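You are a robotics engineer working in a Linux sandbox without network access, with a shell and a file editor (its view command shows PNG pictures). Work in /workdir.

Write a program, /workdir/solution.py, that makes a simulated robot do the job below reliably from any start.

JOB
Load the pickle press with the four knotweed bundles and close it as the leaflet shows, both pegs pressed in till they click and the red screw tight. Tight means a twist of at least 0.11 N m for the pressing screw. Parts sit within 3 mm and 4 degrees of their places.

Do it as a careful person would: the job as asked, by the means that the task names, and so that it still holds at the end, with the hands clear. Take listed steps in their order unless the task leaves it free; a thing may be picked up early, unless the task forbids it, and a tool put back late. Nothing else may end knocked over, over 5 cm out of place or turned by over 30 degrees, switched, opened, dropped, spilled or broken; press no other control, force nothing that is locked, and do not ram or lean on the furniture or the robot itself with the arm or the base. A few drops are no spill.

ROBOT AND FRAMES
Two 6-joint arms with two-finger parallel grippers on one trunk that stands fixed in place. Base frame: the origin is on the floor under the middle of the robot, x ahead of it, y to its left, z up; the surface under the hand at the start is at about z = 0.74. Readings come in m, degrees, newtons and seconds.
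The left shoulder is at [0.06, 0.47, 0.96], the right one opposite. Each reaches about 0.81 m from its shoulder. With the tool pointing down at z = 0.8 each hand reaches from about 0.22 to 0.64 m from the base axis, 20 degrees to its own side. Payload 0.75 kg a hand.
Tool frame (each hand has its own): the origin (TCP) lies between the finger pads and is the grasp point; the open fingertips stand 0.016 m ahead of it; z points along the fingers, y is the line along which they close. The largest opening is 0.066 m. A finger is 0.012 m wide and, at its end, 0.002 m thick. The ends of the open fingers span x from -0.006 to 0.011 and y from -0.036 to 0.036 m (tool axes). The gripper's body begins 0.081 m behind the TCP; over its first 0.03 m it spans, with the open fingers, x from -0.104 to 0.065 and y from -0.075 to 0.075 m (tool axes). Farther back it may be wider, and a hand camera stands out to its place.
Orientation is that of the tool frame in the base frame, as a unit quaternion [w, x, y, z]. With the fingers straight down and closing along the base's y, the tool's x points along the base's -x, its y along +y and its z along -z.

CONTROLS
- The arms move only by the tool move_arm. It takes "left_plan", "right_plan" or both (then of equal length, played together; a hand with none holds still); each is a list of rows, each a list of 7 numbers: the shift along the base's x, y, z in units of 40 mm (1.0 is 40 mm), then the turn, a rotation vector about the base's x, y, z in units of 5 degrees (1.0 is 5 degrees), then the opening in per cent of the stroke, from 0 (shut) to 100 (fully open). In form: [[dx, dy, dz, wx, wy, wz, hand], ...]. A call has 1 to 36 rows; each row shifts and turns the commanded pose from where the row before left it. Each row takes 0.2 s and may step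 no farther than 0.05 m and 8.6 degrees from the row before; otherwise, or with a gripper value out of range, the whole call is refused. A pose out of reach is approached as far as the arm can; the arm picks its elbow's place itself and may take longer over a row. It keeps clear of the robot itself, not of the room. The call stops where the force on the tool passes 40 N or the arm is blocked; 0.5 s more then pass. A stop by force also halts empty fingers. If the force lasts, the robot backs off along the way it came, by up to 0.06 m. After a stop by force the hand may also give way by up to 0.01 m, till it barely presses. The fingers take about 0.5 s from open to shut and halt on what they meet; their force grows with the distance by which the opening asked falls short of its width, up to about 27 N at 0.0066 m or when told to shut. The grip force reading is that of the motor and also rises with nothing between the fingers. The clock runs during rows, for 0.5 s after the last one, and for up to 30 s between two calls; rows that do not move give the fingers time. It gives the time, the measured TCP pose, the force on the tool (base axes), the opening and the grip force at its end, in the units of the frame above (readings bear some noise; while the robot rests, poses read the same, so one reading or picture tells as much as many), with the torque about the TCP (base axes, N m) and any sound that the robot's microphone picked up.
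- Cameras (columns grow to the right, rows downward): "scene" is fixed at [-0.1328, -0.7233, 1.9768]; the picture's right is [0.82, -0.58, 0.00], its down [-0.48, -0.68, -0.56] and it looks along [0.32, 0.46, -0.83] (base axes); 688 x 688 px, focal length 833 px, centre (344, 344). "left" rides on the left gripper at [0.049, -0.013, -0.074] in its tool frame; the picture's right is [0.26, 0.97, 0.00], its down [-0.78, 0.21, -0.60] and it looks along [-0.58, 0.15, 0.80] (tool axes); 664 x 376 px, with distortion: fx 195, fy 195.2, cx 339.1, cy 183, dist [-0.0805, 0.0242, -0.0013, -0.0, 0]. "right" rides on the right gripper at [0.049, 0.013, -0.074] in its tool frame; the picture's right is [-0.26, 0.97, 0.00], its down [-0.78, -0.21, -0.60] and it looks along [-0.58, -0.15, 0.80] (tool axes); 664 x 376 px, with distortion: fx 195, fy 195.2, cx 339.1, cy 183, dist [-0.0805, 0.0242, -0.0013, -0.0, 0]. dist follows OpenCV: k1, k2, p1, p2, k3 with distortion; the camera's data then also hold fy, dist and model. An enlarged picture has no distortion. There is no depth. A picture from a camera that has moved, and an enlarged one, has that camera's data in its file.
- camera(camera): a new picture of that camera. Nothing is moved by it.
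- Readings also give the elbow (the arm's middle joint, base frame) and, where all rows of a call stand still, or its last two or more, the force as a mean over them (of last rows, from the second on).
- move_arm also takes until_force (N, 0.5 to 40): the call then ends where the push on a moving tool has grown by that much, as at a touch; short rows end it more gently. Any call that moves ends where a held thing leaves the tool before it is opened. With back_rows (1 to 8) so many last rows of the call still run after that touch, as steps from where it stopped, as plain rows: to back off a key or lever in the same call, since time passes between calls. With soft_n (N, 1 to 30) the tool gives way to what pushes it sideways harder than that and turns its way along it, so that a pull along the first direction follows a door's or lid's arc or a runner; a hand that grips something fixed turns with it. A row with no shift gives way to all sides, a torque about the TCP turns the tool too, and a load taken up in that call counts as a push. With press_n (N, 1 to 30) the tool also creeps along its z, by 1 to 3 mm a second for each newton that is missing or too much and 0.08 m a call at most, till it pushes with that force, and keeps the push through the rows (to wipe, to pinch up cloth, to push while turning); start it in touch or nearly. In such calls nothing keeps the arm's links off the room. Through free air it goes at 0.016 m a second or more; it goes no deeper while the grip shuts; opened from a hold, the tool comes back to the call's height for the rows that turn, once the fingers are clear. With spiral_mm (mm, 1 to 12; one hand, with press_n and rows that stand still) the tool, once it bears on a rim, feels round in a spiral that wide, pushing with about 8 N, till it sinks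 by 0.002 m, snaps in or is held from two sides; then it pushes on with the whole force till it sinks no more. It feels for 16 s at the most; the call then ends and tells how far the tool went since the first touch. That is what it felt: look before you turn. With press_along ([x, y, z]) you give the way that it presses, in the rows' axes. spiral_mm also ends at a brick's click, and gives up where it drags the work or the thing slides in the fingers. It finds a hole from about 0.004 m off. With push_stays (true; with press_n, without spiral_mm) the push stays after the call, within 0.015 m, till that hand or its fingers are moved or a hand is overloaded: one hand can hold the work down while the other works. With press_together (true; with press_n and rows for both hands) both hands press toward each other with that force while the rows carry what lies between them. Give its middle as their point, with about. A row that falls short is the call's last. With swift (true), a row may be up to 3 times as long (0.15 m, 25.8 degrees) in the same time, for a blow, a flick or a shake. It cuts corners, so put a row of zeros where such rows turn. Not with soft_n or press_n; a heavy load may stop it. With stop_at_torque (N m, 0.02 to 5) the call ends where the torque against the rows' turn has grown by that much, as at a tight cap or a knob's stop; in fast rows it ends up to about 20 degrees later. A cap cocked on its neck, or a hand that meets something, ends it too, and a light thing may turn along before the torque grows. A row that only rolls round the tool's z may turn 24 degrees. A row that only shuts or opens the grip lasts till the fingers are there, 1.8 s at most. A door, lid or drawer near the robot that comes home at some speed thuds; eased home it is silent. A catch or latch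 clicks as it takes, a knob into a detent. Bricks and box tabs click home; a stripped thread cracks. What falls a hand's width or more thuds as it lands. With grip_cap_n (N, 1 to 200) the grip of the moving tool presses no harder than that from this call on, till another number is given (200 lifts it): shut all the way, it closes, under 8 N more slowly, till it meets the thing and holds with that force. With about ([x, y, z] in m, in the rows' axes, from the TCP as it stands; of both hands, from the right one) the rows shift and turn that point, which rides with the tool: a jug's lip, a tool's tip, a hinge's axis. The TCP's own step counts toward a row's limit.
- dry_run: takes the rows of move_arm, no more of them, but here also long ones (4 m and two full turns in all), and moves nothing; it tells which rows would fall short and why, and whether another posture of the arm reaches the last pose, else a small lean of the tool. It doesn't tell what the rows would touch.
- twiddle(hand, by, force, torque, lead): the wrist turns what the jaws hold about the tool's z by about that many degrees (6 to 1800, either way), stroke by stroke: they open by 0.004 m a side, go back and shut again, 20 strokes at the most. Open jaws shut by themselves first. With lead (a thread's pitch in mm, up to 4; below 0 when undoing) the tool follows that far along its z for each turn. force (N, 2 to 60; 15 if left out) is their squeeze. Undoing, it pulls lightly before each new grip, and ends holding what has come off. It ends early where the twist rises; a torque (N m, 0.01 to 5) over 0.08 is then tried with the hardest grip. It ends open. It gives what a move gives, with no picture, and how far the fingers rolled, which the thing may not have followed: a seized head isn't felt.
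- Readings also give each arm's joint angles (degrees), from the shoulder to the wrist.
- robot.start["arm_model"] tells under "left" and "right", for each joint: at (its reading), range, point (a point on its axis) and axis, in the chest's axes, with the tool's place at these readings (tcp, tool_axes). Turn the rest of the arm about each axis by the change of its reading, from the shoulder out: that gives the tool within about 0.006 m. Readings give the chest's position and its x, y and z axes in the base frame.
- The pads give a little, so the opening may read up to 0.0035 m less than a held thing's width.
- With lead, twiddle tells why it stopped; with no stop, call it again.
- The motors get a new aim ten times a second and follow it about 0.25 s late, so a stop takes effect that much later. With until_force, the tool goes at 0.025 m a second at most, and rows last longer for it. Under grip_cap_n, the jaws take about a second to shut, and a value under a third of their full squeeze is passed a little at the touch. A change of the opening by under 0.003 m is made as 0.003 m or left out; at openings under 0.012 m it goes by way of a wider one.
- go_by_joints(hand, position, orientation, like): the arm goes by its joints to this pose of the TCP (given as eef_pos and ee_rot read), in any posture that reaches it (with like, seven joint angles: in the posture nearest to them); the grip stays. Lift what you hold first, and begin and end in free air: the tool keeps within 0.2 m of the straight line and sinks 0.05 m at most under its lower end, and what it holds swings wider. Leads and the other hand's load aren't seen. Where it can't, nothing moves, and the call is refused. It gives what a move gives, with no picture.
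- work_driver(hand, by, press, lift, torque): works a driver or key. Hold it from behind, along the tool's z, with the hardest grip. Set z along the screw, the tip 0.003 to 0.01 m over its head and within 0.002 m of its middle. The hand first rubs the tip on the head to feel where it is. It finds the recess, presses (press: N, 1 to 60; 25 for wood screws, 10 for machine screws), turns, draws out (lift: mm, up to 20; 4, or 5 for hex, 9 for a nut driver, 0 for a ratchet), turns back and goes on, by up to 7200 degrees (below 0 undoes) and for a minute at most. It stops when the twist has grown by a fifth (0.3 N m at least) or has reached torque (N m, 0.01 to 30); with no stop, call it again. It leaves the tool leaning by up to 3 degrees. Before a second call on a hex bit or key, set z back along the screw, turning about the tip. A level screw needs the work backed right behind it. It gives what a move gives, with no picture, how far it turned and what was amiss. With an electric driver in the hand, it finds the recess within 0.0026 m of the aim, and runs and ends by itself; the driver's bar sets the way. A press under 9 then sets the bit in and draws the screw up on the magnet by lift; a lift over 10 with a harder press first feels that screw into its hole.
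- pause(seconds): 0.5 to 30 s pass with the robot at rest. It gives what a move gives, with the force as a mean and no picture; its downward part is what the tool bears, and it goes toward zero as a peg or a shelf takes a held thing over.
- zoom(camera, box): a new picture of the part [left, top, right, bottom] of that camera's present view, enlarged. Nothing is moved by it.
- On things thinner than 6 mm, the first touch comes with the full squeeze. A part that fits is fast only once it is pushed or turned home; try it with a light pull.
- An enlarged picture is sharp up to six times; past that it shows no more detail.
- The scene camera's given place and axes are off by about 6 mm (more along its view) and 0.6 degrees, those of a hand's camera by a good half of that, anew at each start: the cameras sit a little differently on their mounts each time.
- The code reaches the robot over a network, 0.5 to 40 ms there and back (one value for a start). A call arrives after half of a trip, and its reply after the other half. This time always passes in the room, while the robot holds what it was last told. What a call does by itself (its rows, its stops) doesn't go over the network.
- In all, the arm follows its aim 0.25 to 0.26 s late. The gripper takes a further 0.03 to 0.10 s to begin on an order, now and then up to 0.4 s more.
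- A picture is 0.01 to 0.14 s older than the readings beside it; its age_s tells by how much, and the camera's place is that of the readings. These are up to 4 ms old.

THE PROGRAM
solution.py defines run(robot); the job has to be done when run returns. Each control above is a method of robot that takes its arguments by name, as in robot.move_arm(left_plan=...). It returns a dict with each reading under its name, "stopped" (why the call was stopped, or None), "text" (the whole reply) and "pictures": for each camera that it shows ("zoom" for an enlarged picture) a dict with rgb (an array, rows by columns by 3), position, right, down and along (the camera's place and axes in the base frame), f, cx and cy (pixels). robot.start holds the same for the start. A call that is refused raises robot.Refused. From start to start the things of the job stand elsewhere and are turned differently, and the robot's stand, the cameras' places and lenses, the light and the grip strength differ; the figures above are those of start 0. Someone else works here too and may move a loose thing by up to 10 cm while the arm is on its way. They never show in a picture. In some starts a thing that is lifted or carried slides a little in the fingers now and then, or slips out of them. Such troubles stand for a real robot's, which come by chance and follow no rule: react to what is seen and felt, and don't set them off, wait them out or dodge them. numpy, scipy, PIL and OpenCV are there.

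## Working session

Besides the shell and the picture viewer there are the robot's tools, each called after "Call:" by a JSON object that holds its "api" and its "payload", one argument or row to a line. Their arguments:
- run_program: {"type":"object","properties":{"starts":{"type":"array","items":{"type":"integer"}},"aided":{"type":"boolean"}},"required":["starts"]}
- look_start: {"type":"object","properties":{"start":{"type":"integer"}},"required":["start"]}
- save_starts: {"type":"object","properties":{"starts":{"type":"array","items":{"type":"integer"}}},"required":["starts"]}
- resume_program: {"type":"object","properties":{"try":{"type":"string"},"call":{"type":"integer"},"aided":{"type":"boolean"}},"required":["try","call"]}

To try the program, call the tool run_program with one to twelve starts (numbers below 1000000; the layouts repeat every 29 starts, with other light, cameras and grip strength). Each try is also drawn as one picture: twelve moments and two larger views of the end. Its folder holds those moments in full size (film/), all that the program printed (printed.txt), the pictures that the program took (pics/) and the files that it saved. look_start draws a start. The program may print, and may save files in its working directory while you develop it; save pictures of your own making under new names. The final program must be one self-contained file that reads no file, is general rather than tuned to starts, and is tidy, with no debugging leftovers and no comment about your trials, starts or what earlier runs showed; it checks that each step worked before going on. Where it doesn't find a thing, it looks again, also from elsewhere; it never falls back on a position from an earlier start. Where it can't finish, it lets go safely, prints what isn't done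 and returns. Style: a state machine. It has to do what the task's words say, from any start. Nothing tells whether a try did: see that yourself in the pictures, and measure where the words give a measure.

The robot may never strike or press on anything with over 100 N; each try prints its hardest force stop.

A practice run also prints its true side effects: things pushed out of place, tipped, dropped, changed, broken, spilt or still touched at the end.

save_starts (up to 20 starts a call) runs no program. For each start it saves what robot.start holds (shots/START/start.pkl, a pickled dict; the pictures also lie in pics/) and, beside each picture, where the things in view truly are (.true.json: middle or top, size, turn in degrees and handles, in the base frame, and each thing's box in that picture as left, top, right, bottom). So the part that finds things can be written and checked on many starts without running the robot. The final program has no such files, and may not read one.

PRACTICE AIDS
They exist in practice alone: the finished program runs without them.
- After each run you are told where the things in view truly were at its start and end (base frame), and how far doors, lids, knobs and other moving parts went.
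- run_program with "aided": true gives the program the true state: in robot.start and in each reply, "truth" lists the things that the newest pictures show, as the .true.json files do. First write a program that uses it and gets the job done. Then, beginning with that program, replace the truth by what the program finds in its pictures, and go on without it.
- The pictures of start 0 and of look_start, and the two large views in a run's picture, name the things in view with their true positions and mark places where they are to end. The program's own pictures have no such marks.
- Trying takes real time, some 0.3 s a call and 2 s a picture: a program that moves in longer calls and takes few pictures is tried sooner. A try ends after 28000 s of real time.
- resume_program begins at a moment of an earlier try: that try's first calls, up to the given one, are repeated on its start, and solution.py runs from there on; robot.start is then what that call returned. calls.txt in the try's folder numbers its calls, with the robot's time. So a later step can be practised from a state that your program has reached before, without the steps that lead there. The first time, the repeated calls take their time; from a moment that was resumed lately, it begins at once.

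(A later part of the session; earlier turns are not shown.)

```bash
cd /workdir; cat src/h_skills.py
```

```text
# ---------------------------------------------------------------- handling things

ELBOW_ROOM = 18 * MM
TABLE_FRONT = -170 * MM


class Worker:
    """Finds, takes, carries and sets down the things on the table."""

    def __init__(self, robot, things):
        self.robot, self.things = robot, things
        self.hands = [Hand(robot, side) for side in ("left", "right")]
        for hand in self.hands:
            hand.arm.partner = self.other(hand).arm
        self.scene = Camera(robot, "scene", camera_pose(robot.start["pictures"]["scene"]))
        self.eyes = Eyes([self.scene, *self.hands], things)
        self.map = self.eyes.map
        self.parked, self.blocked_spots = set(), []
        self.fumbles, self.chance = 0, np.random.default_rng(0)

    def other(self, hand):
        return self.hands[1 - self.hands.index(hand)]

    def whims(self, count):
        """Random costs that grow with every failure, so that a step is not tried in the same way over and over."""
        return self.chance.uniform(0, 0.15 * self.fumbles, count)

    def station(self):
        """The frame on the table midway between the boards, with its y towards the bundle board."""
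        left, right = (next(thing.pose[:3, 3] for thing in self.things if thing.shape is shape) for shape in BOARDS)
        return pose(align(Y, (left - right) * [1, 1, 0]), np.r_[(left + right)[:2] / 2, TABLE])

    def room(self, *ignored):
        """The room for planning with both arms folded away, and without some things."""
        obstacles = [(ROBOT_BODY, np.eye(4))]
        if all(thing.known for thing in self.things if thing.shape in BOARDS):
            obstacles.append((NEXT_TABLE, self.station()))
        for thing in self.things:
            if not isinstance(thing.root, Hand) and thing not in ignored and thing.root not in ignored:
                at = thing.pose if thing.known else thing.last_seen if thing.local is None else None
                obstacles += [] if at is None else [(thing.shape, at)]
        return Room(obstacles)

    def room_for(self, hand):
        """All that is in a hand's way just now."""
        other = self.other(hand)
        return Room(self.room().obstacles + other.obstacles(other.pose) + other.burden(other.pose))

    def clearances(self, hand, tools, room=None):
        """The least gap that a hand and its load would have at some tool poses; minus infinity out of reach."""
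        gaps = np.full(len(tools), -np.inf)
        within = hand.arm.slack(hand.arm.postures(hand.as_read(tools))) > -3
        opening = max(hand.arm.width, hand.arm.opening)
        gaps[within] = (room or self.room_for(hand)).clearance(tools[within], opening, hand.load_points())
        return gaps

    # -- moving

    def check(self, hand, got_through=True):
        """Make sure after a move that it was not stopped and that no hand has lost its load."""
        for holder in self.hands:
            load = holder.load
            if load and holder.arm.width < max(0.9 * holder.grasp.width - 6 * MM, 0.5 * MM):
                self.map.forget(load)
                holder.load, load.last_seen[2, 3] = None, TABLE + load.shape.rest[2, 3]
                raise Setback(f"the {load.name} slipped out of the fingers")
        if not got_through:
            raise Setback(f"the {hand.name} arm was held back: {hand.arm.trouble}")

    def line(self, hand, target):
        self.check(hand, hand.arm.line(hand.as_read(target)))

    def settle(self, hand, start, target, **limits):
        self.check(hand, hand.arm.settle(hand.as_read(start), hand.as_read(target), **limits))

    def retreat(self, hand):
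        """Draw a hand out from among things, upwards or backwards."""
        back, options = -hand.pose[:3, 2], []
        for way in (UP, unit(UP + back), back):
            tools = np.array([moved(hand.pose, mm * MM * way) for mm in range(0, 121, 10)])
            gaps = np.minimum(self.clearances(hand, tools), 14 * MM)
            end = gaps.argmax()
            options.append((gaps[end] + 3 * np.minimum(gaps[:end + 1], MM).sum() - 3 * MM * (end + 1), end, tools[end]))
        _, end, target = max(options, key=lambda option: option[0])
        if end:
            self.line(hand, target)

    def travel(self, hand, target):
        self.parked.discard(hand)
        hand.arm.trim = np.zeros(6)
        try:
            corners = free_way(self.room_for(hand), hand, target)
        except Setback:
            self.retreat(hand)
            corners = free_way(self.room_for(hand), hand, target)
        self.check(hand, hand.arm.follow(corners + corners[-1:] * 2))

    def park(self, hand):
        """Fold an arm back, off the table and out of the scene camera's way."""
        if hand not in self.parked:
            inward = -np.sign(hand.arm.shoulder[1])
            rest = moved(spin(UP, 80 * inward) @ DOWN, hand.arm.shoulder + [0.03, 0.23 * inward, 0.04])
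            self.travel(hand, hand.true(rest))
            self.parked.add(hand)

    # -- looking

    def look(self, hand, thing):
        """See a loose thing from where a hand is. If it is no longer in its place, look round for it."""
        if self.eyes.observe(hand, thing):
            return
        middle = thing.pose[:2, 3]
        self.eyes.let_downs.append((thing.shape, middle))
        self.map.forget(thing)
        self.eyes.search(hand, [thing], np.array([middle - 0.13, middle + 0.13]))
        raise Setback(f"the {thing.name} is not where it was")

    def face(self, hand, thing, near, toll=2.0):
        """Go to a free pose about a working pose from which a hand sees a thing well; toll weighs its distance."""
        across = unit(near[:3, 1] * [1, 1, 0])
        offsets = np.array([up * UP + side * across + ahead * np.cross(UP, across) for up in (0, 0.03, 0.07, 0.12)
                            for side in np.linspace(-0.1, 0.1, 5) for ahead in np.linspace(-0.12, 0.12, 7)])
        tools = np.array([moved(near, offset) for offset in offsets])
        free = self.clearances(hand, tools) > 6 * MM
        if not free.any():
            raise Setback(f"the {hand.name} hand has nowhere to look from")
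        merits = self.eyes.shares(hand, tools[free], thing, thing.pose) - toll * norm(offsets[free])
        if hand.load:
            inland = apply(inverse(self.station()), tools[free, :3, 3])[:, 0] - TABLE_FRONT
            merits -= 4 * np.maximum(0.07 - inland, 0)
        self.travel(hand, tools[free][merits.argmax()])

    def posts(self, hand, point, room, slopes=(30, 42, 54)):
        """Free poses from which an empty hand's camera bears on a point, and how awkward each is."""
        bearing = np.degrees(np.arctan2(*(point - hand.arm.shoulder)[1::-1]))
        options = [(abs(swing) / 300 + abs(slope - 42) / 100 + distance / 500,
                    moved(spin(UP, bearing + swing) @ spin(Y, slope - 75) @ DOWN, point)
                    @ spin(Y, -15) @ shift(z=-distance - 74) @ spin(Y, 15) @ shift(-49, 0, 74))
                   for swing in range(-60, 61, 20) for slope in slopes for distance in (150, 190, 240)]
        costs, tools = (np.array(part) for part in zip(*options))
        hand.arm.opening = Arm.OPEN
        free = self.clearances(hand, tools, room) > 35 * MM
        return tools[free], costs[free]

    def overlook(self, sights):
        """Bring an empty hand to where it looks down best on some (thing, pose) pairs. Returns that hand."""
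        options = []
        for hand in self.hands:
            if not hand.load:
                tools, costs = self.posts(hand, np.r_[sights[0][1][:2, 3], TABLE + 0.04], self.room(), (42, 54, 66, 78))
                shares = np.mean([self.eyes.shares(hand, tools, thing, at) for thing, at in sights], axis=0)
                costs += self.whims(len(costs)) - 2 * tools[:, 2, 3] - 2.5 * shares + 0.2 * (hand in self.parked)
                options += [(cost, hand, tool) for cost, tool in zip(costs, tools)]
        if not options:
            raise Setback(f"no hand can look at the {sights[0][0].name}")
        _, hand, tool = min(options, key=lambda option: option[0])
        self.park(self.other(hand))
        self.travel(hand, tool)
        return hand

    def inspect(self, thing, contents=()):
        """Take a fresh look at a loose thing, from where its contents show too. Returns the hand that looked."""
        hand = self.overlook([(part, part.pose) for part in (thing, *contents)])
        self.map.loosen(thing, spread((3, 3, 1), 3))
        self.look(hand, thing)
        return hand

    def lookouts(self):
        """The hands and free tool poses from which to look down on the table."""
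        found = []
        for hand in self.hands:
            if not hand.load:
                shoulder, hand.arm.opening = hand.arm.shoulder, Arm.OPEN
                tools = np.array([
                    moved(spin(UP, bearing), shoulder) @ shift(reach, 0, rise) @ spin(UP, swing) @ spin(Y, -tilt) @ DOWN
                    for bearing in -np.sign(shoulder[1]) * np.arange(-20, 61, 16) for reach in (250, 330, 410, 490)
                    for rise in (-30, 30) for swing in (-70, -35, 0, 35, 70) for tilt in (0, 20)])
                found.append((hand, tools[self.clearances(hand, tools, self.room()) > 40 * MM]))
        return found

    def likelihoods(self, thing, spots):
        """How likely a missing thing is to lie at each of some spots."""
        if thing.last_seen is not None:
            return 0.03 + np.exp(-(norm(spots[:, :2] - thing.last_seen[:2, 3]) / 0.12) ** 2)
        return np.where((spots[:, 1] > 0) == (thing.shape in (BUNDLE, BUNDLE_BOARD, GRID)), 1, 0.25)

    def find(self):
        """Look for all things whose places are not known: with the scene camera, on and in others, then all round."""
        def missing():
            return [thing for thing in self.things if thing.local is None]

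        if not missing():
            return
        for hand in self.hands:
            if not hand.load:
                self.park(hand)
        leniency = min(0.1 + 0.02 * self.fumbles, 0.25)
        self.eyes.search(self.scene, missing(), WORK_AREA, leniency)
        for thing in missing():
            room, at = self.room(thing), thing.last_seen
            if at is not None and (self.fumbles > 1 or room.leeway(apply(at, thing.shape.skin)) < 5 * MM):
                self.eyes.rummage(self.overlook([(thing, at)]), thing, room, leniency - 0.04)
        if not missing():
            return
        spots = np.array(list(product(np.arange(0.26, 0.85, 0.04), np.arange(-0.62, 0.67, 0.04), [TABLE + 0.015])))
        views = [(hand, tool, chances) for hand, tools in self.lookouts()
                 for tool, chances in zip(tools, self.eyes.chances(hand, tools, spots))]
        reaches = np.min([norm(spots[:, :2] - hand.arm.shoulder[:2]) for hand in self.hands], axis=0)
        unsearched = np.clip((0.8 - reaches) / 0.15, 0.1, 1)
        unsearched *= self.chance.uniform(1 / (1 + self.fumbles), 1, len(spots))
        for _ in range(min(8, len(views))):
            weights = unsearched * sum(self.likelihoods(thing, spots) for thing in missing())
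            hand, tool, chances = views.pop(np.argmax([view[2] @ weights for view in views]))
            self.park(self.other(hand))
            self.travel(hand, tool)
            shown = spots[chances > 0, :2]
            if self.eyes.search(hand, missing(), np.array([shown.min(0) - 0.04, shown.max(0) + 0.04]), leniency):
                return
            unsearched *= 1 - 0.9 * chances
        raise Setback("not found: " + ", ".join(thing.name for thing in missing()))

    # -- taking and letting go

    def take(self, plan, thing, lift=25):
        """Pick a thing up as planned, by some mm, and see how it lies in the fingers."""
        hand, grasp = plan.hand, plan.grasp

        def tool(back):
            return backed(thing.pose @ grasp.tool, back)

        self.park(self.other(hand))
        self.retreat(hand)
        hand.arm.grip(grasp.opening)
        thing.misses.append((hand, thing.pose @ grasp.tool))
        self.face(hand, thing, tool(70), 1.5)
        self.look(hand, thing)
        self.travel(hand, tool(45))
        self.settle(hand, tool(45), tool(28), within=2 * MM, tries=2)
        self.look(hand, thing)
        self.settle(hand, tool(32), tool(18), within=MM, tries=4)
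        for back in (8, 0):
            self.line(hand, tool(back))
            if norm(hand.arm.lag()) > 4 * MM:
                self.line(hand, tool(45))
                self.map.loosen(thing, spread((4, 4, 1), (1, 1, 6)))
                raise Setback(f"the fingers met something on the way to the {thing.name}")
        self.eyes.observe(hand, thing)
        seen = inverse(hand.pose) @ thing.pose
        width = hand.arm.grip(0)
        if not -4.5 < (width - grasp.width) / MM < 4 + 0.35 * grasp.askew or width < 0.5 * MM:
            hand.arm.grip(max(grasp.opening, width + 5 * MM))
            self.line(hand, tool(45))
            self.map.loosen(thing, spread((8, 8, 1), (2, 2, 10)))
            raise Setback(f"the fingers did not close on the {thing.name} as they should")
        thing.misses.clear()
        planned = inverse(grasp.tool)
        hand.grasp, self.fumbles = copy(grasp), 0
        self.hold(hand, thing, nudged(planned, twist_to(planned, seen) * [1, 0, 1, 0, 1, 0]) @ grasp.snap)
        self.map.loosen(thing, spread(0.1 * grasp.askew, (0, 0, 0.3 * grasp.askew)))
        self.line(hand, raised(hand.pose, lift))
        self.see_load(hand, hand)

    def hold(self, hand, thing, local):
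        """Note that the fingers have closed on a thing, about at a pose in the tool frame."""
        play = 1.2 + 0.04 / thing.shape.radius
        self.map.enter(thing, hand.pose @ local, spread((1, 0.5, 1), play, hand.pose), beside=hand, carrier=hand)
        hand.load = thing

    def see_load(self, camera, hand):
        """Measure how a hand's load lies in its fingers. Tells whether the camera could make it out."""
        self.map.loosen(hand.load, spread((0.35, 0.1, 0.35), (0.2, 0.4, 0.2), hand.pose))
        return self.eyes.observe(camera, hand.load)

    def lower(self, hand, target, heights, give=3.0):
        """Go down through some heights (mm) over a tool pose till the hand trails by give (mm). Tells its height."""
        for height, most in np.broadcast(heights, give):
            self.line(hand, raised(target, height))
            if -hand.arm.lag()[2] > most * MM:
                break
        return (hand.pose[2, 3] - target[2, 3]) / MM

    def release(self, hand):
        """Open the fingers. The load stays on the map as a loose thing."""
        self.map.enter(hand.load, hand.load.pose, spread(0, 0), beside=hand.load)
        hand.load = None
        hand.arm.grip(max(hand.grasp.freed, hand.arm.width + 4 * MM))

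    def let_go(self, hand):
        tool = hand.pose
        self.release(hand)
        self.line(hand, backed(tool, 45))

    def stages(self, thing, xs=range(-130, 121, 42), ys=range(-480, 481, 48), step=30, ignored=()):
        """Poses in which a thing would lie flat on the table or a board, free of all but some ignored things."""
        shape, station, found = thing.shape, self.station(), []
        foot = apply(shape.rest, grown(shape.skin, 10 * MM))
        foot = foot[foot[:, 2] < 20 * MM]
        for x, y, yaw in product(xs, ys, range(0, shape.period, step)):
            at = shift(x, y) @ spin(UP, yaw)
            heights = self.eyes.support(apply(station @ at, foot))
            if (np.ptp(heights) == 0 and apply(at, foot)[:, 0].min() > TABLE_FRONT
                    and all(norm((station @ at)[:2, 3] - spot) > 0.025 for spot in self.blocked_spots)):
                found.append(moved(station @ at @ shape.rest, UP * (heights[0] - TABLE)))
        found = np.reshape(found, (-1, 4, 4))
        leeway = self.room(thing, *ignored).leeway(apply(found, shape.skin))
        found = found[leeway >= min(ELBOW_ROOM, leeway.max(initial=0) - 4 * MM)]
        return np.vstack([found, found @ spin(UP, 180)]) if shape.period == 180 else found

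    def set_down(self, hand, goal):
        """Lay the load down at a free place."""
        thing = hand.load

        def tool(height):
            return raised(goal @ inverse(thing.local), height)

        self.park(self.other(hand))
        self.travel(hand, tool(32))
        self.see_load(hand, hand)
        self.settle(hand, tool(32), tool(18), within=2 * MM, tries=2)
        self.see_load(hand, hand)
        if self.lower(hand, tool(0), (8, 4, 0, -3, -6, -9, -12), (5, 5, 3, 3, 3, 3, 3)) > 5 + len(self.blocked_spots):
            self.blocked_spots.append(goal[:2, 3])
            self.line(hand, tool(32))
            raise Setback(f"the {thing.name} met something on the way down")
        self.map.loosen(thing, spread((0, 0, 2), 0))
        self.map.touch(thing, goal[2, 3])
        self.line(hand, hand.pose)
        self.let_go(hand)
        thing.local = pose(goal[:3, :3], np.r_[thing.pose[:2, 3], goal[2, 3]])
        self.map.loosen(thing, spread((3, 3, 0.5), (1, 1, 4)))

    def onward(self, hand, goals):
        """The plan for putting a load, as it now lies in the fingers, at one of some goals."""
        hand.grasp.tool = inverse(hand.load.local)
        planner = Planner(self.room(), [hand], [hand.grasp])
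        planner.misfits[:] = 0
        return planner.direct(0, planner.puts(goals))

    def put_aside(self, hand):
        """Set a load down near the middle of the table: flat if that can be done, or else from an upright hand."""
        load, stages = hand.load, self.stages(hand.load)
        upright = pose((DOWN @ load.local)[:3, :3])
        rise = -apply(upright, load.shape.points)[:, 2].min() - load.shape.rest[2, 3]
        anyhow = [moved(spin(UP, yaw_of(stage)) @ upright, stage[:3, 3] + rise * UP) for stage in stages]
        for places in (stages, np.reshape(anyhow, (-1, 4, 4))):
            plan = self.onward(hand, Goals(places, surcharges=8 * norm(places[:, :2, 3] - self.station()[:2, 3])))
            if np.isfinite(plan.cost):
                return self.set_down(hand, places[plan.choice])
        raise Setback(f"there is no place to put the {load.name} down")

    def put_down_here(self, hand):
        """Lower a load onto whatever is under it."""
        with suppress(Setback):
            self.lower(hand, hand.pose, range(-6, -200, -6), 5)
        if hand.load:
            self.let_go(hand)

    def first_leg(self, thing, goals, toll):
        """How best to take a loose thing towards one of some goals, and where to set it down on the way, if at all.

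        Setting it down has to save more than the toll.
        """
        hopeless = len(thing.misses) >= 4 and self.fumbles % 2
        for grasps in () if hopeless else (GRASPS[thing.shape], [grasp.narrowed() for grasp in GRASPS[thing.shape]]):
            planner = Planner(self.room(thing), self.hands, grasps)
            takes, puts = planner.takes(thing), planner.puts(goals)
            plan = planner.direct(takes, puts)
            if plan.cost >= 6.5 and np.isfinite(takes).any() and np.isfinite(puts[0]).any():
                stages = self.stages(thing)
                relay = planner.relay(takes, puts, stages, 30 + 50 * norm(stages[:, :2, 3] - goals.poses[0, :2, 3]))
                if relay.cost + toll < plan.cost:
                    return relay, stages[relay.choice]
            if np.isfinite(plan.cost):
                return plan, None
        if hopeless or self.fumbles % 2 and np.isinf(takes).all():
            self.rescue(thing)
        else:
            self.inspect(thing)
        raise Setback(f"no hand could bring the {thing.name} to its place")

    def rescue(self, thing):
        """Move a thing that none of its proper grasps can get at to a free place, or else draw it nearer."""
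        grasps = RESCUE_GRASPS.get(thing.shape, GRASPS[thing.shape])
        plan = Planner(self.room(thing), self.hands, grasps, stretch=4.5).handiest(thing)
        light = thing.shape not in (TUB, LIDDED_TUB)
        if np.isfinite(plan.cost) and not (light and self.fumbles % 6 == 5):
            self.take(plan, thing)
            self.put_aside(plan.hand)
        elif light:
            hand, tips = self.touch(thing, thing, fingertip_grasps(thing.shape, range(-63, 64, 9), thing.shape.rest))
            pull = 0.045 * unit((hand.arm.shoulder - tips[:3, 3]) * [1, 1, 0])
            self.map.forget(thing)
            thing.last_seen = moved(thing.last_seen, 0.7 * pull)
            self.line(hand, moved(raised(tips, -6), pull))
            self.line(hand, raised(hand.pose, 50))

    def touch(self, thing, landmark, grasps):
        """Set a hand's shut fingertips on a thing, going by a landmark. Returns the hand and its pose at the touch."""
        plan = Planner(self.room(thing), self.hands, grasps).handiest(thing)
        if np.isinf(plan.cost):
            raise Setback(f"no hand can get at the {thing.name}")
        hand = plan.hand

        def tips(height):
            return raised(thing.pose @ plan.grasp.tool, height)

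        self.park(self.other(hand))
        self.face(hand, landmark, tips(50))
        self.look(hand, landmark)
        hand.arm.grip(2 * MM)
        self.travel(hand, tips(26))
        self.look(hand, landmark)
        self.settle(hand, tips(24), tips(10))
        self.lower(hand, tips(0), (2, -1, -4))
        return hand, tips(0)

    def fetch(self, thing, goals):
        """Get a thing into a hand that can put it at one of some goals, by way of the table if need be."""
        for hand in self.hands:
            if hand.load is thing and self.fumbles < 3:
                self.see_load(hand, hand)
                plan = self.onward(hand, goals)
                if plan.cost < 12:
                    return plan
            if hand.load:
                self.put_aside(hand)
        for toll in (1, 4, 10):
            plan, stage = self.first_leg(thing, goals, toll)
            self.take(plan, thing)
            if stage is not None:
                self.set_down(plan.hand, stage)
                continue
            revised = self.onward(plan.hand, goals)
            if np.isfinite(revised.cost):
                return revised
            distance, angle = gap(plan.grasp.tool, revised.grasp.tool)
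            if toll > 1 and distance < 4 * MM and angle < 9:
                return plan
            self.put_aside(plan.hand)
        raise Setback(f"the {thing.name} does not come to lie handily")
```

```bash
cd /workdir; cat src/f_eyes.py
```

```text
# ---------------------------------------------------------------- finding things

WORK_AREA = np.array([[0.16, -0.68], [0.9, 0.72]])
LEAST_MARKED = {TUB: 0.6, GRID: 0.7, PLATE: 0.45, LID: 0.6, BUNDLE: 0.45}


class Eyes:
    """Takes pictures of things and keeps the map up to date."""

    def __init__(self, cameras, things):
        self.cameras, self.things = cameras, things
        self.map = Map(cameras, things)
        self.let_downs = []  # shapes and places at which a hand's camera found none of them

    def support(self, points):
        """Height of the table or board under each point."""
        heights = np.full(len(points), TABLE)
        for board in self.things:
            if board.shape in BOARDS and board.known:
                over = (abs(apply(inverse(board.pose), points)[:, :2]) < board.shape.boxes[0, 1, :2]).all(1)
                heights[over] = BOARD_TOP
        return heights

    def resting(self, shape, at, level=True):
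        """The pose of a thing that lies about there, and the covariance of that guess."""
        heights = np.array([TABLE])
        if shape not in (*BOARDS, LEAFLET):
            heights = self.support(apply(at, grown(shape.points, 3 * MM)))
        at = moved(at, UP * (heights.mean() + shape.rest[2, 3] - at[2, 3]))
        lean = 8 if shape.radius < 0.06 else 2.5
        if level and np.ptp(heights) == 0:
            return at, spread((60, 60, 0.6), (0.4, 0.4, 30)) + spread(0, (0, 0, 7 * (shape is SCREW)), at)
        return at, spread((60, 60, 5), (lean, lean, 30))

    def _clear(self, camera, view, thing, strict=False):
        """Mark in a view what may stand in front of a thing or be taken for it; if strict, also what is half clear."""
        camera.mask(view, held=thing is not None and thing.carrier is camera)
        others = [other for other in self.things if other.known and other is not thing
                  and other.shape not in BOARDS and other.carrier is not camera]
        view.blockers = [(other.pose, other.shape.boxes if strict else other.shape.opaque) for other in others]
        view.blockers += [(at, shape.boxes) for shape, at in self._robot_parts(camera)]
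        view.twins = [other.pose[:3, 3] for other in others if thing is not None and other.shape is thing.shape]
        return view

    def _robot_parts(self, camera):
        """The shapes and poses of the parts of the robot that may come between a camera and the table."""
        hands = [hand for hand in self.cameras if isinstance(hand, Hand) and hand is not camera]
        return [(ROBOT_BODY, np.eye(4))] + [part for hand in hands for part in hand.obstacles(hand.pose)]

    def picture(self, camera, thing, poses, margin):
        """A close view that shows a thing at any of some poses and a margin (m) round it, or None."""
        points = apply(np.array(poses), thing.shape.bounds).reshape(-1, 1, 3)
        box = camera.box_around((points + margin * np.array([X, -X, Y, -Y])).reshape(-1, 3))
        if box is None:
            return None
        view = camera.view(box)
        distance = norm(poses[0][:3, 3] - view.camera[:3, 3])
        return self._clear(camera, view.coarser(distance / thing.shape.grain), thing)

    @staticmethod
    def seek(view, shape, poses, span, axes=(X, Y)):
        """The pose that suits a view best, among some poses shifted by up to span along two axes."""
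        distance = norm(poses[0][:3, 3] - view.camera[:3, 3])
        step = max(span / 12, 2 * distance / view.focal)
        return Sweep(view, shape.guises[0], step, distance).peaks(poses, axes, span)[0][1]

    def scatter(self, view, shape, expected, prior):
        """A few poses that suit a view, out of many that are spread over a prior."""
        ray = unit(expected[:3, 3] - view.camera[:3, 3])
        twists = np.random.default_rng(0).multivariate_normal(np.zeros(6), 2 * prior, (3, 16))
        twists[..., :3] = (twists[..., :3] @ ray)[..., None] * ray
        axes = align(UP, ray).T[:2]
        span = np.clip(3 * np.sqrt(np.linalg.eigvalsh(axes @ prior[:3, :3] @ axes.T)[-1]), 8 * MM, 0.04)
        return [self.seek(view, shape, [nudged(expected, twist) for twist in group], span, axes) for group in twists]

    def measure(self, camera, thing, expected, prior, span, swing):
        """Fit a thing in a close picture, seeking it within span (m) and swing (degrees) on the level."""
        shape = thing.shape
        count = int(np.radians(swing) * shape.radius / max(span / 6, 2 * MM))
        poses = [turned(expected, UP, angle) for angle in np.linspace(-swing, swing, 2 * count + 3)[1:-1]]
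        view = self.picture(camera, thing, poses, max(span + 2 * MM, 8 * MM + 0.15 * shape.radius))
        return view and Fit.best(view, shape, expected, prior, (None, self.seek(view, shape, poses, span)))

    @staticmethod
    def convincing(fit, shape):
        return fit is not None and fit.merit() >= shape.fair - 0.23 and fit.shown >= 0.06 and fit.surprise < 6

    def _astray(self, view, thing, prior):
        """How far a thing may have slid or tipped unnoticed, and where a view suggests that it is then."""
        shape, at = thing.shape, thing.pose
        if isinstance(thing.carrier, Hand):
            tool, swivel = thing.carrier.pose, shape in (PLATE, LID)
            pinch, slide = tool @ shift(2.6, 0, 10), 4 + 0.1 * norm(thing.local[:3, 3]) / MM
            poses = [pinch @ spin(Y, pitch) @ inverse(pinch) @ at @ spin(UP, yaw)
                     for pitch in range(-18, 19, 6) for yaw in (range(-20, 21, 5) if swivel else [0])]
            return (spread((slide, 0.6, slide), (1.5, 8, 1.5), tool) + spread(0, (0, 0, 8 * swivel), at),
                    [self.seek(view, shape, group, 9 * MM, tool[:3, ::2].T[:2]) for group in (poses, [at])])
        if thing.carrier and shape is SCREW:
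            poses = [turned(at, UP, yaw) for yaw in range(-90, 90, 6)]
            return spread(3, (3, 3, 40)), [self.seek(view, shape, poses, 8 * MM)]
        doubt = spread((4, 4, 5), (4, 4, 4))
        return doubt, self.scatter(view, shape, at, prior + doubt)

    def observe(self, camera, thing, firm=False):
        """Look for a thing where the map has it, or unless firm, near there. Corrects the map; tells if it is there."""
        shape = thing.shape
        for _ in range(2):
            prior, rows = self.map.doubt(camera, thing)
            ray = unit((thing.pose - camera.pose @ camera.mount)[:3, 3])
            flatten = np.column_stack([np.eye(2), ray[:2] / max(-ray[2], 0.4)])
            span = np.clip(3 * np.sqrt(np.linalg.eigvalsh(flatten @ prior[:3, :3] @ flatten.T)[-1]), 4 * MM, 0.05)
            swing = np.clip(3 * np.degrees(np.sqrt(prior[5, 5])), 1, 25)
            expected = thing.pose
            fit = self.measure(camera, thing, expected, prior, span, swing)
            if fit is None:
                return False
            if gap(expected, thing.pose)[0] > 0.15 * MM:  # the picture has shown that the hand crept with its load
                prior, rows = self.map.doubt(camera, thing)
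                fit = Fit.best(fit.view, shape, thing.pose, prior, (None, fit.pose))
            if fit.match < shape.fair and thing.carrier is not camera:
                guesses = self.scatter(fit.view, shape, thing.pose, prior)
                fit = max(fit, Fit.best(fit.view, shape, thing.pose, prior, guesses), key=Fit.merit)
            if (fit.match < shape.fair or fit.surprise > 3.5) and not firm:
                doubt, guesses = self._astray(fit.view, thing, prior)
                other = Fit.best(fit.view, shape, thing.pose, prior + doubt, [fit.pose, *guesses])
                gain = other.merit() - fit.merit() + 0.1 * (fit.surprise > 3.5)
                seated = isinstance(thing.carrier, Thing) and shape in (GRID, PLATE)
                if gain > 0.4 * (1 - shape.fair) + 0.03 + 0.07 * seated and other.match > shape.fair - 0.1:
                    self.map.loosen(thing, doubt)
                    fit, prior = other, prior + doubt
            if not self.convincing(fit, shape):
                return False
            self.map.absorb(fit, prior, rows)
            if span < 0.4 * shape.radius:
                break
        return True

    def pinpoint(self, hand, thing, point):
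        """Bring a hand's camera into step with the part of a thing round a point. Tells whether that is there."""
        box = hand.box_around(point + block(24, 24, 12))
        if box is None:
            return False
        view = hand.view(box)
        ray = point - view.camera[:3, 3]
        view = self._clear(hand, view.coarser(norm(ray) / (0.17 * MM)), thing)
        self.map.loosen(hand, spread((1.2, 1.2, 0.2), 0, pose(align(UP, ray))))
        prior, rows = self.map.doubt(hand, thing)
        fit = Fit(view, thing.shape, thing.pose, prior)
        if fit.match > 0.6:
            self.map.absorb(fit, prior, rows)
        return fit.match > 0.6

    def _sketch(self, hand, thing=None):
        """An empty view from a hand, with what would be in its way."""
        blank = np.zeros((*hand.size[::-1] // 2, 3), np.uint8)
        view = View(blank, hand.lens["f"] / 2.1, hand.size / 4, hand.pose @ hand.mount)
        return self._clear(hand, view, thing, strict=True)

    def shares(self, hand, tools, thing, at, blockers=()):
        """How much of a thing's outline at a pose a hand would see from each of some tool poses."""
        view, shares = self._sketch(hand, thing), []
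        view.blockers += [(place, shape.opaque) for shape, place in blockers]
        for tool in tools:
            view.camera = tool @ hand.mount
            shown, whole = (len(view.outline(thing.shape, at, 3, whole)[0]) for whole in (False, True))
            shares.append(min(shown / max(whole, 1), 0.92))
        return np.array(shares)

    def chances(self, hand, tools, spots):
        """How likely a hand is to notice a small thing at each of some spots, from each of some tool poses."""
        view = self._sketch(hand)
        view.hidden = cv2.dilate(view.hidden, np.ones((15, 15), np.uint8))
        view.blockers = [(thing.pose, thing.shape.boxes) for thing in self.things
                         if thing.known and thing.shape in (TUB, LIDDED_TUB, LEAFLET)]
        chances = np.zeros((len(tools), len(spots)))
        for row, tool in zip(chances, tools):
            view.camera = tool @ hand.mount
            shown = np.flatnonzero(view.inside(view.project(spots), 10))
            x, y = view.project(spots[shown]).astype(int).T
            shown = shown[(view.hidden[y, x] == 0) & ~view.blocked(spots[shown])]
            row[shown] = np.clip((0.47 - norm(spots[shown] - view.camera[:3, 3])) / 0.14, 0, 1)
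        return chances

    @staticmethod
    def candidates(view, shape, area, lies):
        """Likely poses (score, pose) of a shape within an area, at any yaw in one of some lies; the best first."""
        eye = view.camera[:3, 3]
        cell = np.clip(0.3 * (eye[2] - TABLE), 0.06, 0.36)
        step = max(2 * MM, shape.radius / (36 if shape is TUB else 22))
        yaws = np.arange(0, shape.period, min(np.degrees(2 * step / shape.radius), 12))
        counts = np.ceil((area[1] - area[0]) / cell).astype(int)
        half = (area[1] - area[0]) / counts / 2
        sweeps, found, clutter = {}, [], 0.8 * (shape is PEG)
        for index in np.ndindex(*counts):
            middle = np.r_[area[0] + (2 * np.array(index) + 1) * half, TABLE + 4 * MM]
            seen = apply(inverse(view.camera), middle)
            if seen[2] < 0.04 or not view.inside(view.pixels(seen), -cell * view.focal / seen[2] / 2):
                continue
            band = round(2 * np.log2(seen[2]))
            if band not in sweeps:
                sweeps[band] = Sweep(view, shape, step, 2 ** (band / 2))
            poses = [moved(spin(UP, yaw) @ lie, middle) for yaw in yaws for lie in lies]
            found += sweeps[band].peaks(poses, (X, Y), half.max(), 6, 24 if shape.radius < 0.06 else 48, clutter)
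        return sorted((peak for peak in found if peak[0] > 0.28 - 0.13 * clutter), key=lambda peak: -peak[0])

    def _taken(self, shape, at):
        """Whether a pose lies off the table or where something else is; the leaflet faces the robot from the back."""
        boards, border = shape in BOARDS, min(0.7 * shape.radius, 0.12)
        if (at[:2, 3] < WORK_AREA[0] + border).any() or (at[:2, 3] > WORK_AREA[1] - border).any():
            return True
        if shape is LEAFLET and (at[0, 3] < WORK_AREA[:, 0].mean() - 0.04 or at[0, 2] > -0.6):
            return True
        return any(box_distance(other.pose, other.shape.boxes, at[:3, 3])
                   < (60 if boards else 9 if other.shape is shape else 2) * MM
                   for other in self.things if other.known and (other.shape in BOARDS) == boards)

    @staticmethod
    def quality(fit, shape, shown):
        """How much better than fair a fit is, where some share of the outline ought to show."""
        return (fit.match - shape.fair - 0.5 * max(shown - fit.shown, 0) - (fit.surprise > 6)
                - 0.6 * max(LEAST_MARKED.get(shape, 0) - fit.marked, 0))

    def examine(self, camera, thing, at):
        """Take a close look at a candidate. Tells the quality of its fit, that fit, and whether it lies level."""
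        shape = thing.shape
        expected, prior = self.resting(shape, at)
        fit = self.measure(camera, thing, expected, prior + self.map.height_doubt(camera),
                           8 * MM + 0.13 * shape.radius, 20 if shape.radius < 0.06 else 4)
        if fit is None:
            return -np.inf, None, True
        options = [(fit, True)]
        for level, flip in [(False, 0)] + [(True, 180)] * (shape is PRESS_BOARD):
            guess = turned(fit.pose, UP, flip)
            expected, prior = self.resting(shape, guess, level)
            guesses = [guess]
            if shape.radius < 0.06 and isinstance(camera, Hand) and 0.35 < fit.match < shape.fair:
                for pitch in (-22, -11, 11, 22):
                    poses = [turned(expected @ spin(X, pitch), UP, yaw) for yaw in (-8, 0, 8)]
                    guesses.append(self.seek(fit.view, shape, poses, 12 * MM))
            options.append((Fit.best(fit.view, shape, expected, prior + self.map.height_doubt(camera), guesses), level))
        return max(((self.quality(fit, shape, 0.8) - 0.07 * (not level), fit, level) for fit, level in options),
                   key=lambda verdict: verdict[0])

    def adopt(self, camera, thing, fit, level):
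        """Put a thing on the map where a fit has it."""
        shape, found = thing.shape, fit.pose
        if shape.period == 180 and thing.last_seen is not None and found[:3, 0] @ thing.last_seen[:3, 0] < 0:
            found = found @ spin(UP, 180)
        flat = moved(spin(UP, yaw_of(found)) @ shape.rest, found[:3, 3])
        self.map.enter(thing, *self.resting(shape, flat, level))
        prior, rows = self.map.doubt(camera, thing)
        self.map.absorb(Fit.best(fit.view, shape, thing.pose, prior, [found]), prior, rows)

    def overview(self, camera, things):
        """A wide view, without the robot, in which to seek some things."""
        for twin in self.things:
            if isinstance(camera, Hand) and twin.known and not twin.carrier and any(
                    twin.shape is thing.shape for thing in things):
                self.observe(camera, twin, firm=True)
        view = camera.wide_view()
        camera.mask(view)
        for shape, at in self._robot_parts(camera):
            view.hide(shape.solids, at)
        return view

    def search(self, camera, things, area, leniency=0.1):
        """Look over an area for things whose places are not known. Tells whether all were found."""
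        view = self.overview(camera, things)
        for shape in dict.fromkeys(thing.shape for thing in things):
            missing = [thing for thing in things if thing.shape is shape and not thing.known]
            for other in self.things:
                if missing and other.known and other.shape not in BOARDS:
                    pieces = other.shape.solids if other.shape in (LEAFLET, BUNDLE) else other.shape.blocks
                    view.hide(pieces, other.pose)
            tried, doubtful = [], []
            for _, at in self.candidates(view, shape, area, [shape.rest]) if missing else []:
                if self._taken(shape, at) or any(norm(at[:3, 3] - spot) < 0.015 for spot in tried):
                    continue
                tried.append(at[:3, 3])
                quality, fit, level = self.examine(camera, missing[0], at)
                if not isinstance(camera, Hand):
                    quality -= 0.2 * sum(norm(at[:2, 3] - spot) < 0.025
                                         for kind, spot in self.let_downs if kind is shape)
                if quality > 0.04 and not self._taken(shape, fit.pose):
                    self.adopt(camera, missing.pop(0), fit, level)
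                elif quality > -leniency:
                    doubtful.append((quality, fit, level))
                if not missing or len(tried) >= (9 if shape.radius < 0.06 else 6):
                    break
            for _, fit, level in sorted(doubtful, key=lambda verdict: -verdict[0]):
                if missing and not self._taken(shape, fit.pose):
                    self.adopt(camera, missing.pop(0), fit, level)
        return all(thing.known for thing in things)

    def rummage(self, hand, thing, room, leniency):
        """Look round where a thing was last seen for it lying on or in something else in a room, level or not."""
        shape, middle = thing.shape, thing.last_seen[:2, 3]
        view = self.overview(hand, [thing])
        for twin in self.things:
            if twin.known and twin.shape is shape:
                view.hide(shape.solids, twin.pose)
        tilts = [(X, 0), (X, 20), (X, -20), (X, 45), (X, -45), (Y, 20), (Y, -20)] + [(X, 90)] * (shape in (PEG, SCREW))
        best = (-leniency, None)
        for height in range(4, 70, 16):
            lies = [raised(turned(shape.rest, axis, degrees), height) for axis, degrees in tilts]
            peaks = self.candidates(view, shape, np.array([middle - 0.09, middle + 0.09]), lies)
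            for at in [at for _, at in peaks if abs(room.distance(apply(at, shape.skin))) < 12 * MM][:2]:
                prior = spread((60, 60, 12), (14, 14, 30))
                fit = self.measure(hand, thing, at, prior, 10 * MM, 12)
                if fit is not None:
                    guesses = self.scatter(fit.view, shape, fit.pose, spread(4, 7))
                    fit = Fit.best(fit.view, shape, at, prior, [fit.pose, *guesses])
                    afloat = abs(room.distance(apply(fit.pose, shape.skin)) + 2 * MM)
                    quality = self.quality(fit, shape, 0.5) - 20 * max(afloat - 5 * MM, 0) + min(fit.merit(), 0)
                    best = max(best, (quality, fit), key=lambda verdict: verdict[0])
        if best[1] is not None:
            handy = UP + unit((hand.arm.shoulder - best[1].pose[:3, 3]) * [1, 1, 0]) / 2
            rolls = range(0, 360, {PEG: 10, SCREW: 180}.get(shape, 360))
            found = max((best[1].pose @ spin(UP, roll) for roll in rolls), key=lambda at: at[:3, 1] @ handy)
            self.map.enter(thing, found, spread(8, 8), beside=hand)
            if not self.observe(hand, thing, firm=True):
                self.map.forget(thing)
```

```bash
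cd /workdir; cat src/e_map.py; . dev/fn.sh; rng 079_start126 1 110 'PRINT|STOP|FOUND|SITE|UNSEEN' 220 | head -80
```

```text
# ---------------------------------------------------------------- cameras and the map of the table

class Thing:
    """Something on the table. Its pose is relative to its carrier (a hand or another thing) if it has one."""

    def __init__(self, name, shape):
        self.name, self.shape = name, shape
        self.carrier, self.local = None, None
        self.last_seen, self.misses = None, []

    @property
    def pose(self):
        return self.local if self.carrier is None else self.carrier.pose @ self.local

    @property
    def known(self):
        return self.local is not None and (self.carrier is None or self.carrier.known)

    @property
    def root(self):
        """The hand or loose thing with which it moves."""
        return self if self.carrier is None else getattr(self.carrier, "root", self.carrier)


class Camera:
    """A camera whose readings are off by `local`: a turn about, and a shift of, the frame that it rides on."""

    known, carrier = True, None

    def __init__(self, robot, name, read):
        self.robot, self.name, self.read = robot, name, read
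        self.lens = robot.start["pictures"][name]
        self.size = np.array(self.lens["rgb"].shape[1::-1])
        self.mount = inverse(read) @ camera_pose(self.lens)
        self.local = np.eye(4)

    def true(self, read):
        return pose(self.local[:3, :3] @ read[:3, :3], read[:3, 3] + self.local[:3, 3])

    def as_read(self, poses):
        out = moved(poses, -self.local[:3, 3])
        out[..., :3, :3] = self.local[:3, :3].T @ out[..., :3, :3]
        return out

    @property
    def pose(self):
        return self.true(self.read)

    def drift(self):
        """Covariance by which its error may have changed since this was last asked."""
        return np.zeros((6, 6))

    def track(self, place):
        """Take in the place that a picture gives for the camera."""

    def box_around(self, points):
        """The part of the plain picture that shows these points, or None."""
        seen = apply(inverse(self.pose @ self.mount), points)
        rays = seen[:, :2] / np.maximum(seen[:, 2:], 0.01)
        square = np.minimum((rays ** 2).sum(1, keepdims=True), 3.0)
        first, second = self.lens.get("dist", (0, 0))[:2]
        rays *= 1 + first * square + second * square ** 2
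        pixels = rays * self.lens["f"] + (self.lens["cx"], self.lens["cy"])
        low, high = np.clip(pixels.min(0) - 3, 0, self.size), np.clip(pixels.max(0) + 3, 0, self.size)
        if (high - low).min() < 6:
            return None
        half = np.maximum(high - low, self.size / 6) / 2
        middle = np.clip((low + high) / 2, half, self.size - half)
        return np.r_[middle - half, middle + half]

    def view(self, box=None):
        box = np.r_[0, 0, self.size] if box is None else box
        picture = self.robot.zoom(camera=self.name, box=[int(round(side)) for side in box])["pictures"]["zoom"]
        self.track(camera_pose(picture))
        return View.of(picture, self.pose @ self.mount)

    def wide_view(self):
        """The whole view at twice the plain picture's sharpness, pieced together from its quarters."""
        half = self.size // 2
        quarters = [self.view(np.r_[half * (i, j), half * (i + 1, j + 1)]) for j in (0, 1) for i in (0, 1)]
        whole = self.view()
        focal, centre, size = 2 * whole.focal, 2 * whole.centre + 0.5, 2 * whole.size
        rgb = cv2.resize(whole.rgb, size, interpolation=cv2.INTER_CUBIC)
        for part in quarters:
            scale = focal / part.focal
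            placing = np.column_stack([scale * np.eye(2), centre - scale * part.centre])
            cv2.warpAffine(part.rgb, placing, size, rgb, cv2.INTER_LINEAR, cv2.BORDER_TRANSPARENT)
        return View(rgb, focal, centre, whole.camera)

    def mask(self, view, held=False):
        """Hide from a view what the robot itself covers."""


class Hand(Camera):
    """An arm's gripper with its camera. Its pose is that of the tool."""

    def __init__(self, robot, side):
        self.arm = Arm(robot, side)
        super().__init__(robot, side, self.arm.tool)
        self.load, self.grasp = None, None
        self.last_posture = self.arm.posture
        self.pictured_reply, self.read_mount = None, None

    @property
    def read(self):
        return self.arm.tool

    @read.setter
    def read(self, tool):
        self.arm.tool, self.arm.posture = tool, self.arm.postures(tool)

    def track(self, place):
        """The arm creeps at rest; follow that from the first picture after its last move."""
        if self.pictured_reply is not self.arm.reply:
            self.pictured_reply, self.read_mount = self.arm.reply, inverse(self.read) @ place
        self.read = place @ inverse(self.read_mount)

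    def drift(self):
        change = np.nan_to_num(norm((self.arm.posture - self.last_posture) * [1, 1, 1, 1, 1, 0.4]))
        self.last_posture = self.arm.posture
        return spread(min(0.07 * change, 6.0), np.interp(change, (0, 90, 300), (0, 1.4, 2.8)))

    def load_points(self):
        """Points on what it holds, in the tool frame."""
        return apply(self.load.local, self.load.shape.skin) if self.load else np.zeros((0, 3))

    def obstacles(self, tool):
        """The shapes and poses of the hand and its arm when the tool is at a pose."""
        elbow, wrist = self.arm.joints(self.arm.postures(self.as_read(tool)))
        ends = (wrist, self.arm.shoulder) if np.isfinite(elbow).all() else ()
        return [(hand_shape(self.arm.width), tool)] + [(LIMB, pose(align(X, elbow - end), end)) for end in ends]

    def burden(self, tool):
        return [(self.load.shape, tool @ self.load.local)] if self.load else []

    def mask(self, view, held=False):
        view.hide(fingers(self.arm.width, margin=0.7) + finger_roots(self.arm.width), self.pose)
        if self.load and not held:
            shape = self.load.shape
            view.hide([grown(piece, min(0.025 * shape.radius, 2 * MM)) for piece in shape.solids], self.load.pose)

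    def calibrate(self):
        """Find where the camera really sits on the hand from the outline of the fingers."""
        tool, doubt, worst = np.eye(4), spread(3.5, 0.35), 1.0
        for opening in (Arm.OPEN, 0.03):
            width = self.arm.grip(opening)
            tips = Shape(-WHITE, fingers(width, (0, 30)))
            view = self.view(self.box_around(apply(self.pose, block(20, 500 * width + 20, (-14, 24)))))
            view.camera = self.mount
            heights = [shift(z=z) for z in range(-9, 10)]
            guess = Sweep(view, tips, 0.7 * MM, 0.1).peaks(heights, (X, Y), 10 * MM, points=90)[0][1]
            guess = guess if opening == Arm.OPEN else tool
            view.hide(fingers(width, (29, 64), 1.5), guess)
            fit = Fit(view, tips, tool, doubt, guess)
            tool, doubt, worst = fit.pose, fit.covariance, min(worst, fit.match)
        self.mount = inverse(tool) @ self.mount
        return worst > 0.65


class Map:
    """Keeps the things' poses and the cameras' errors in step with one another (a Kalman filter).

    Each has six numbers in the state: the twist by which its local pose may be off, in its carrier's axes.
    """

    def __init__(self, cameras, things):
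        self.slots = {item: slice(6 * i, 6 * i + 6) for i, item in enumerate([*cameras, *things])}
        self.covariance = np.zeros((6 * len(self.slots),) * 2)
        for camera in cameras:
            self.loosen(camera, spread(6, 3.5) if isinstance(camera, Hand) else spread(9, 0.7))

    @staticmethod
    def _axes(carrier):
        return np.eye(6) if carrier is None else np.kron(np.eye(2), carrier.pose[:3, :3])

    def loosen(self, item, covariance):
        axes = self._axes(item.carrier)
        self.covariance[self.slots[item], self.slots[item]] += axes.T @ covariance @ axes

    def _riding(self, item, point):
        """How the state moves a frame at point that is fixed to item."""
        rows = np.zeros((6, len(self.covariance)))
        while item is not None:
            lever = np.eye(6)
            lever[:3, 3:] = np.cross(np.eye(3), point - item.pose[:3, 3]).T
            rows[:, self.slots[item]] = lever @ self._axes(item.carrier)
            item = item.carrier
        return rows

    def enter(self, thing, at, covariance, beside=None, carrier=None):
        """Put a thing on the map, loose or with a carrier; beside names what its pose was reckoned from."""
        slot = self.slots[thing]
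        rows = self._axes(carrier).T @ (self._riding(beside, at[:3, 3]) - self._riding(carrier, at[:3, 3]))
        shared = rows @ self.covariance
        own = shared @ rows.T
        self.covariance[slot], self.covariance[:, slot] = shared, shared.T
        self.covariance[slot, slot] = own
        thing.carrier, thing.local = carrier, at if carrier is None else inverse(carrier.pose) @ at
        self.loosen(thing, covariance)

    @staticmethod
    def forget(thing):
        thing.last_seen, thing.carrier, thing.local = thing.pose, None, None

    def height_doubt(self, camera):
        """What a camera's error adds to the covariance of a guess that a thing lies flat at some height."""
        self.loosen(camera, camera.drift())
        own = self.covariance[self.slots[camera], self.slots[camera]]
        return np.diag(np.diag(own) * [0, 0, 2, 1, 1, 0])

    def doubt(self, camera, thing):
        """Covariance of a thing's pose as seen from a camera, and the rows that give it."""
        for item in (camera, thing.root):
            if isinstance(item, Hand):
                self.loosen(item, item.drift())
        point = thing.pose[:3, 3]
        rows = self._riding(thing, point) - self._riding(camera, point)
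        ray = point - (camera.pose @ camera.mount)[:3, 3]
        ragged = thing.shape.ragged
        flaws = spread(0.15 + 1.0 * norm(ray), 0.3 + ragged * np.array([45, 45, 5]), pose(align(UP, ray)))
        flaws[:3, :3] += np.outer(ray, ray) * (0.003 + 0.4 * MM / thing.shape.radius + ragged) ** 2
        return rows @ self.covariance @ rows.T + flaws, rows

    def absorb(self, fit, prior, rows):
        gain = self.covariance @ rows.T @ np.linalg.inv(prior)
        self._correct(gain @ fit.twist, gain @ (prior - fit.covariance) @ gain.T)

    def touch(self, thing, height):
        """Take in that a thing was felt to be at a height."""
        shared = self.covariance @ self._riding(thing, thing.pose[:3, 3])[2]
        gain = shared / (self._riding(thing, thing.pose[:3, 3])[2] @ shared + MM ** 2)
        self._correct(gain * (height - thing.pose[2, 3]), np.outer(gain, shared))

    def _correct(self, change, learnt):
        variances, axes = np.linalg.eigh(self.covariance - learnt)
        self.covariance = axes * np.maximum(variances, 0) @ axes.T
        for item, slot in self.slots.items():
            if item.local is not None:
                item.local = nudged(item.local, change[slot])
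[18 13] FOUND scene leaflet [0.63 0.02 0.74] err [-95.8   7.3  -0.5] yaw -0.7
[24 13] FOUND scene press board [ 0.41 -0.26  0.74] err [-3.2  6.6 -0. ] yaw -0.5
[25 13] FOUND scene bundle board [0.46 0.28 0.74] err [ 0.6  6.4 -0. ] yaw -0.4
[26 13] FOUND scene tub [ 0.46 -0.    0.74] err [-2.8  5.2  0. ] yaw -0.1
[27 13] FOUND scene lid [ 0.41 -0.28  0.75] err [-3.6  6.6  0.5] yaw -0.6
[28 13] FOUND scene grid [0.46 0.22 0.75] err [-1.1  6.9  0. ] yaw -0.4
[34 13] FOUND scene plate [ 0.41 -0.16  0.75] err [-4.3  7.5  0.5] yaw -0.6
[42 13] FOUND scene bundle [0.49 0.35 0.76] err [ 0.3  6.8 -0.3] yaw -1.1
[62 52] FOUND left bundle [0.64 0.31 0.76] err [ 31.9 -12.8   0.6] yaw -1.6
[63 52] FOUND left bundle [0.41 0.34 0.76] err [25.8 -4.2 -0.3] yaw -1.3
[64 52] FOUND left bundle [0.52 0.33 0.76] err [28.2 -6.4 -0.3] yaw -1.5
[82 80] FOUND right peg [ 0.65 -0.27  0.75] err [12.1  1.3  0. ] yaw 87.9
```

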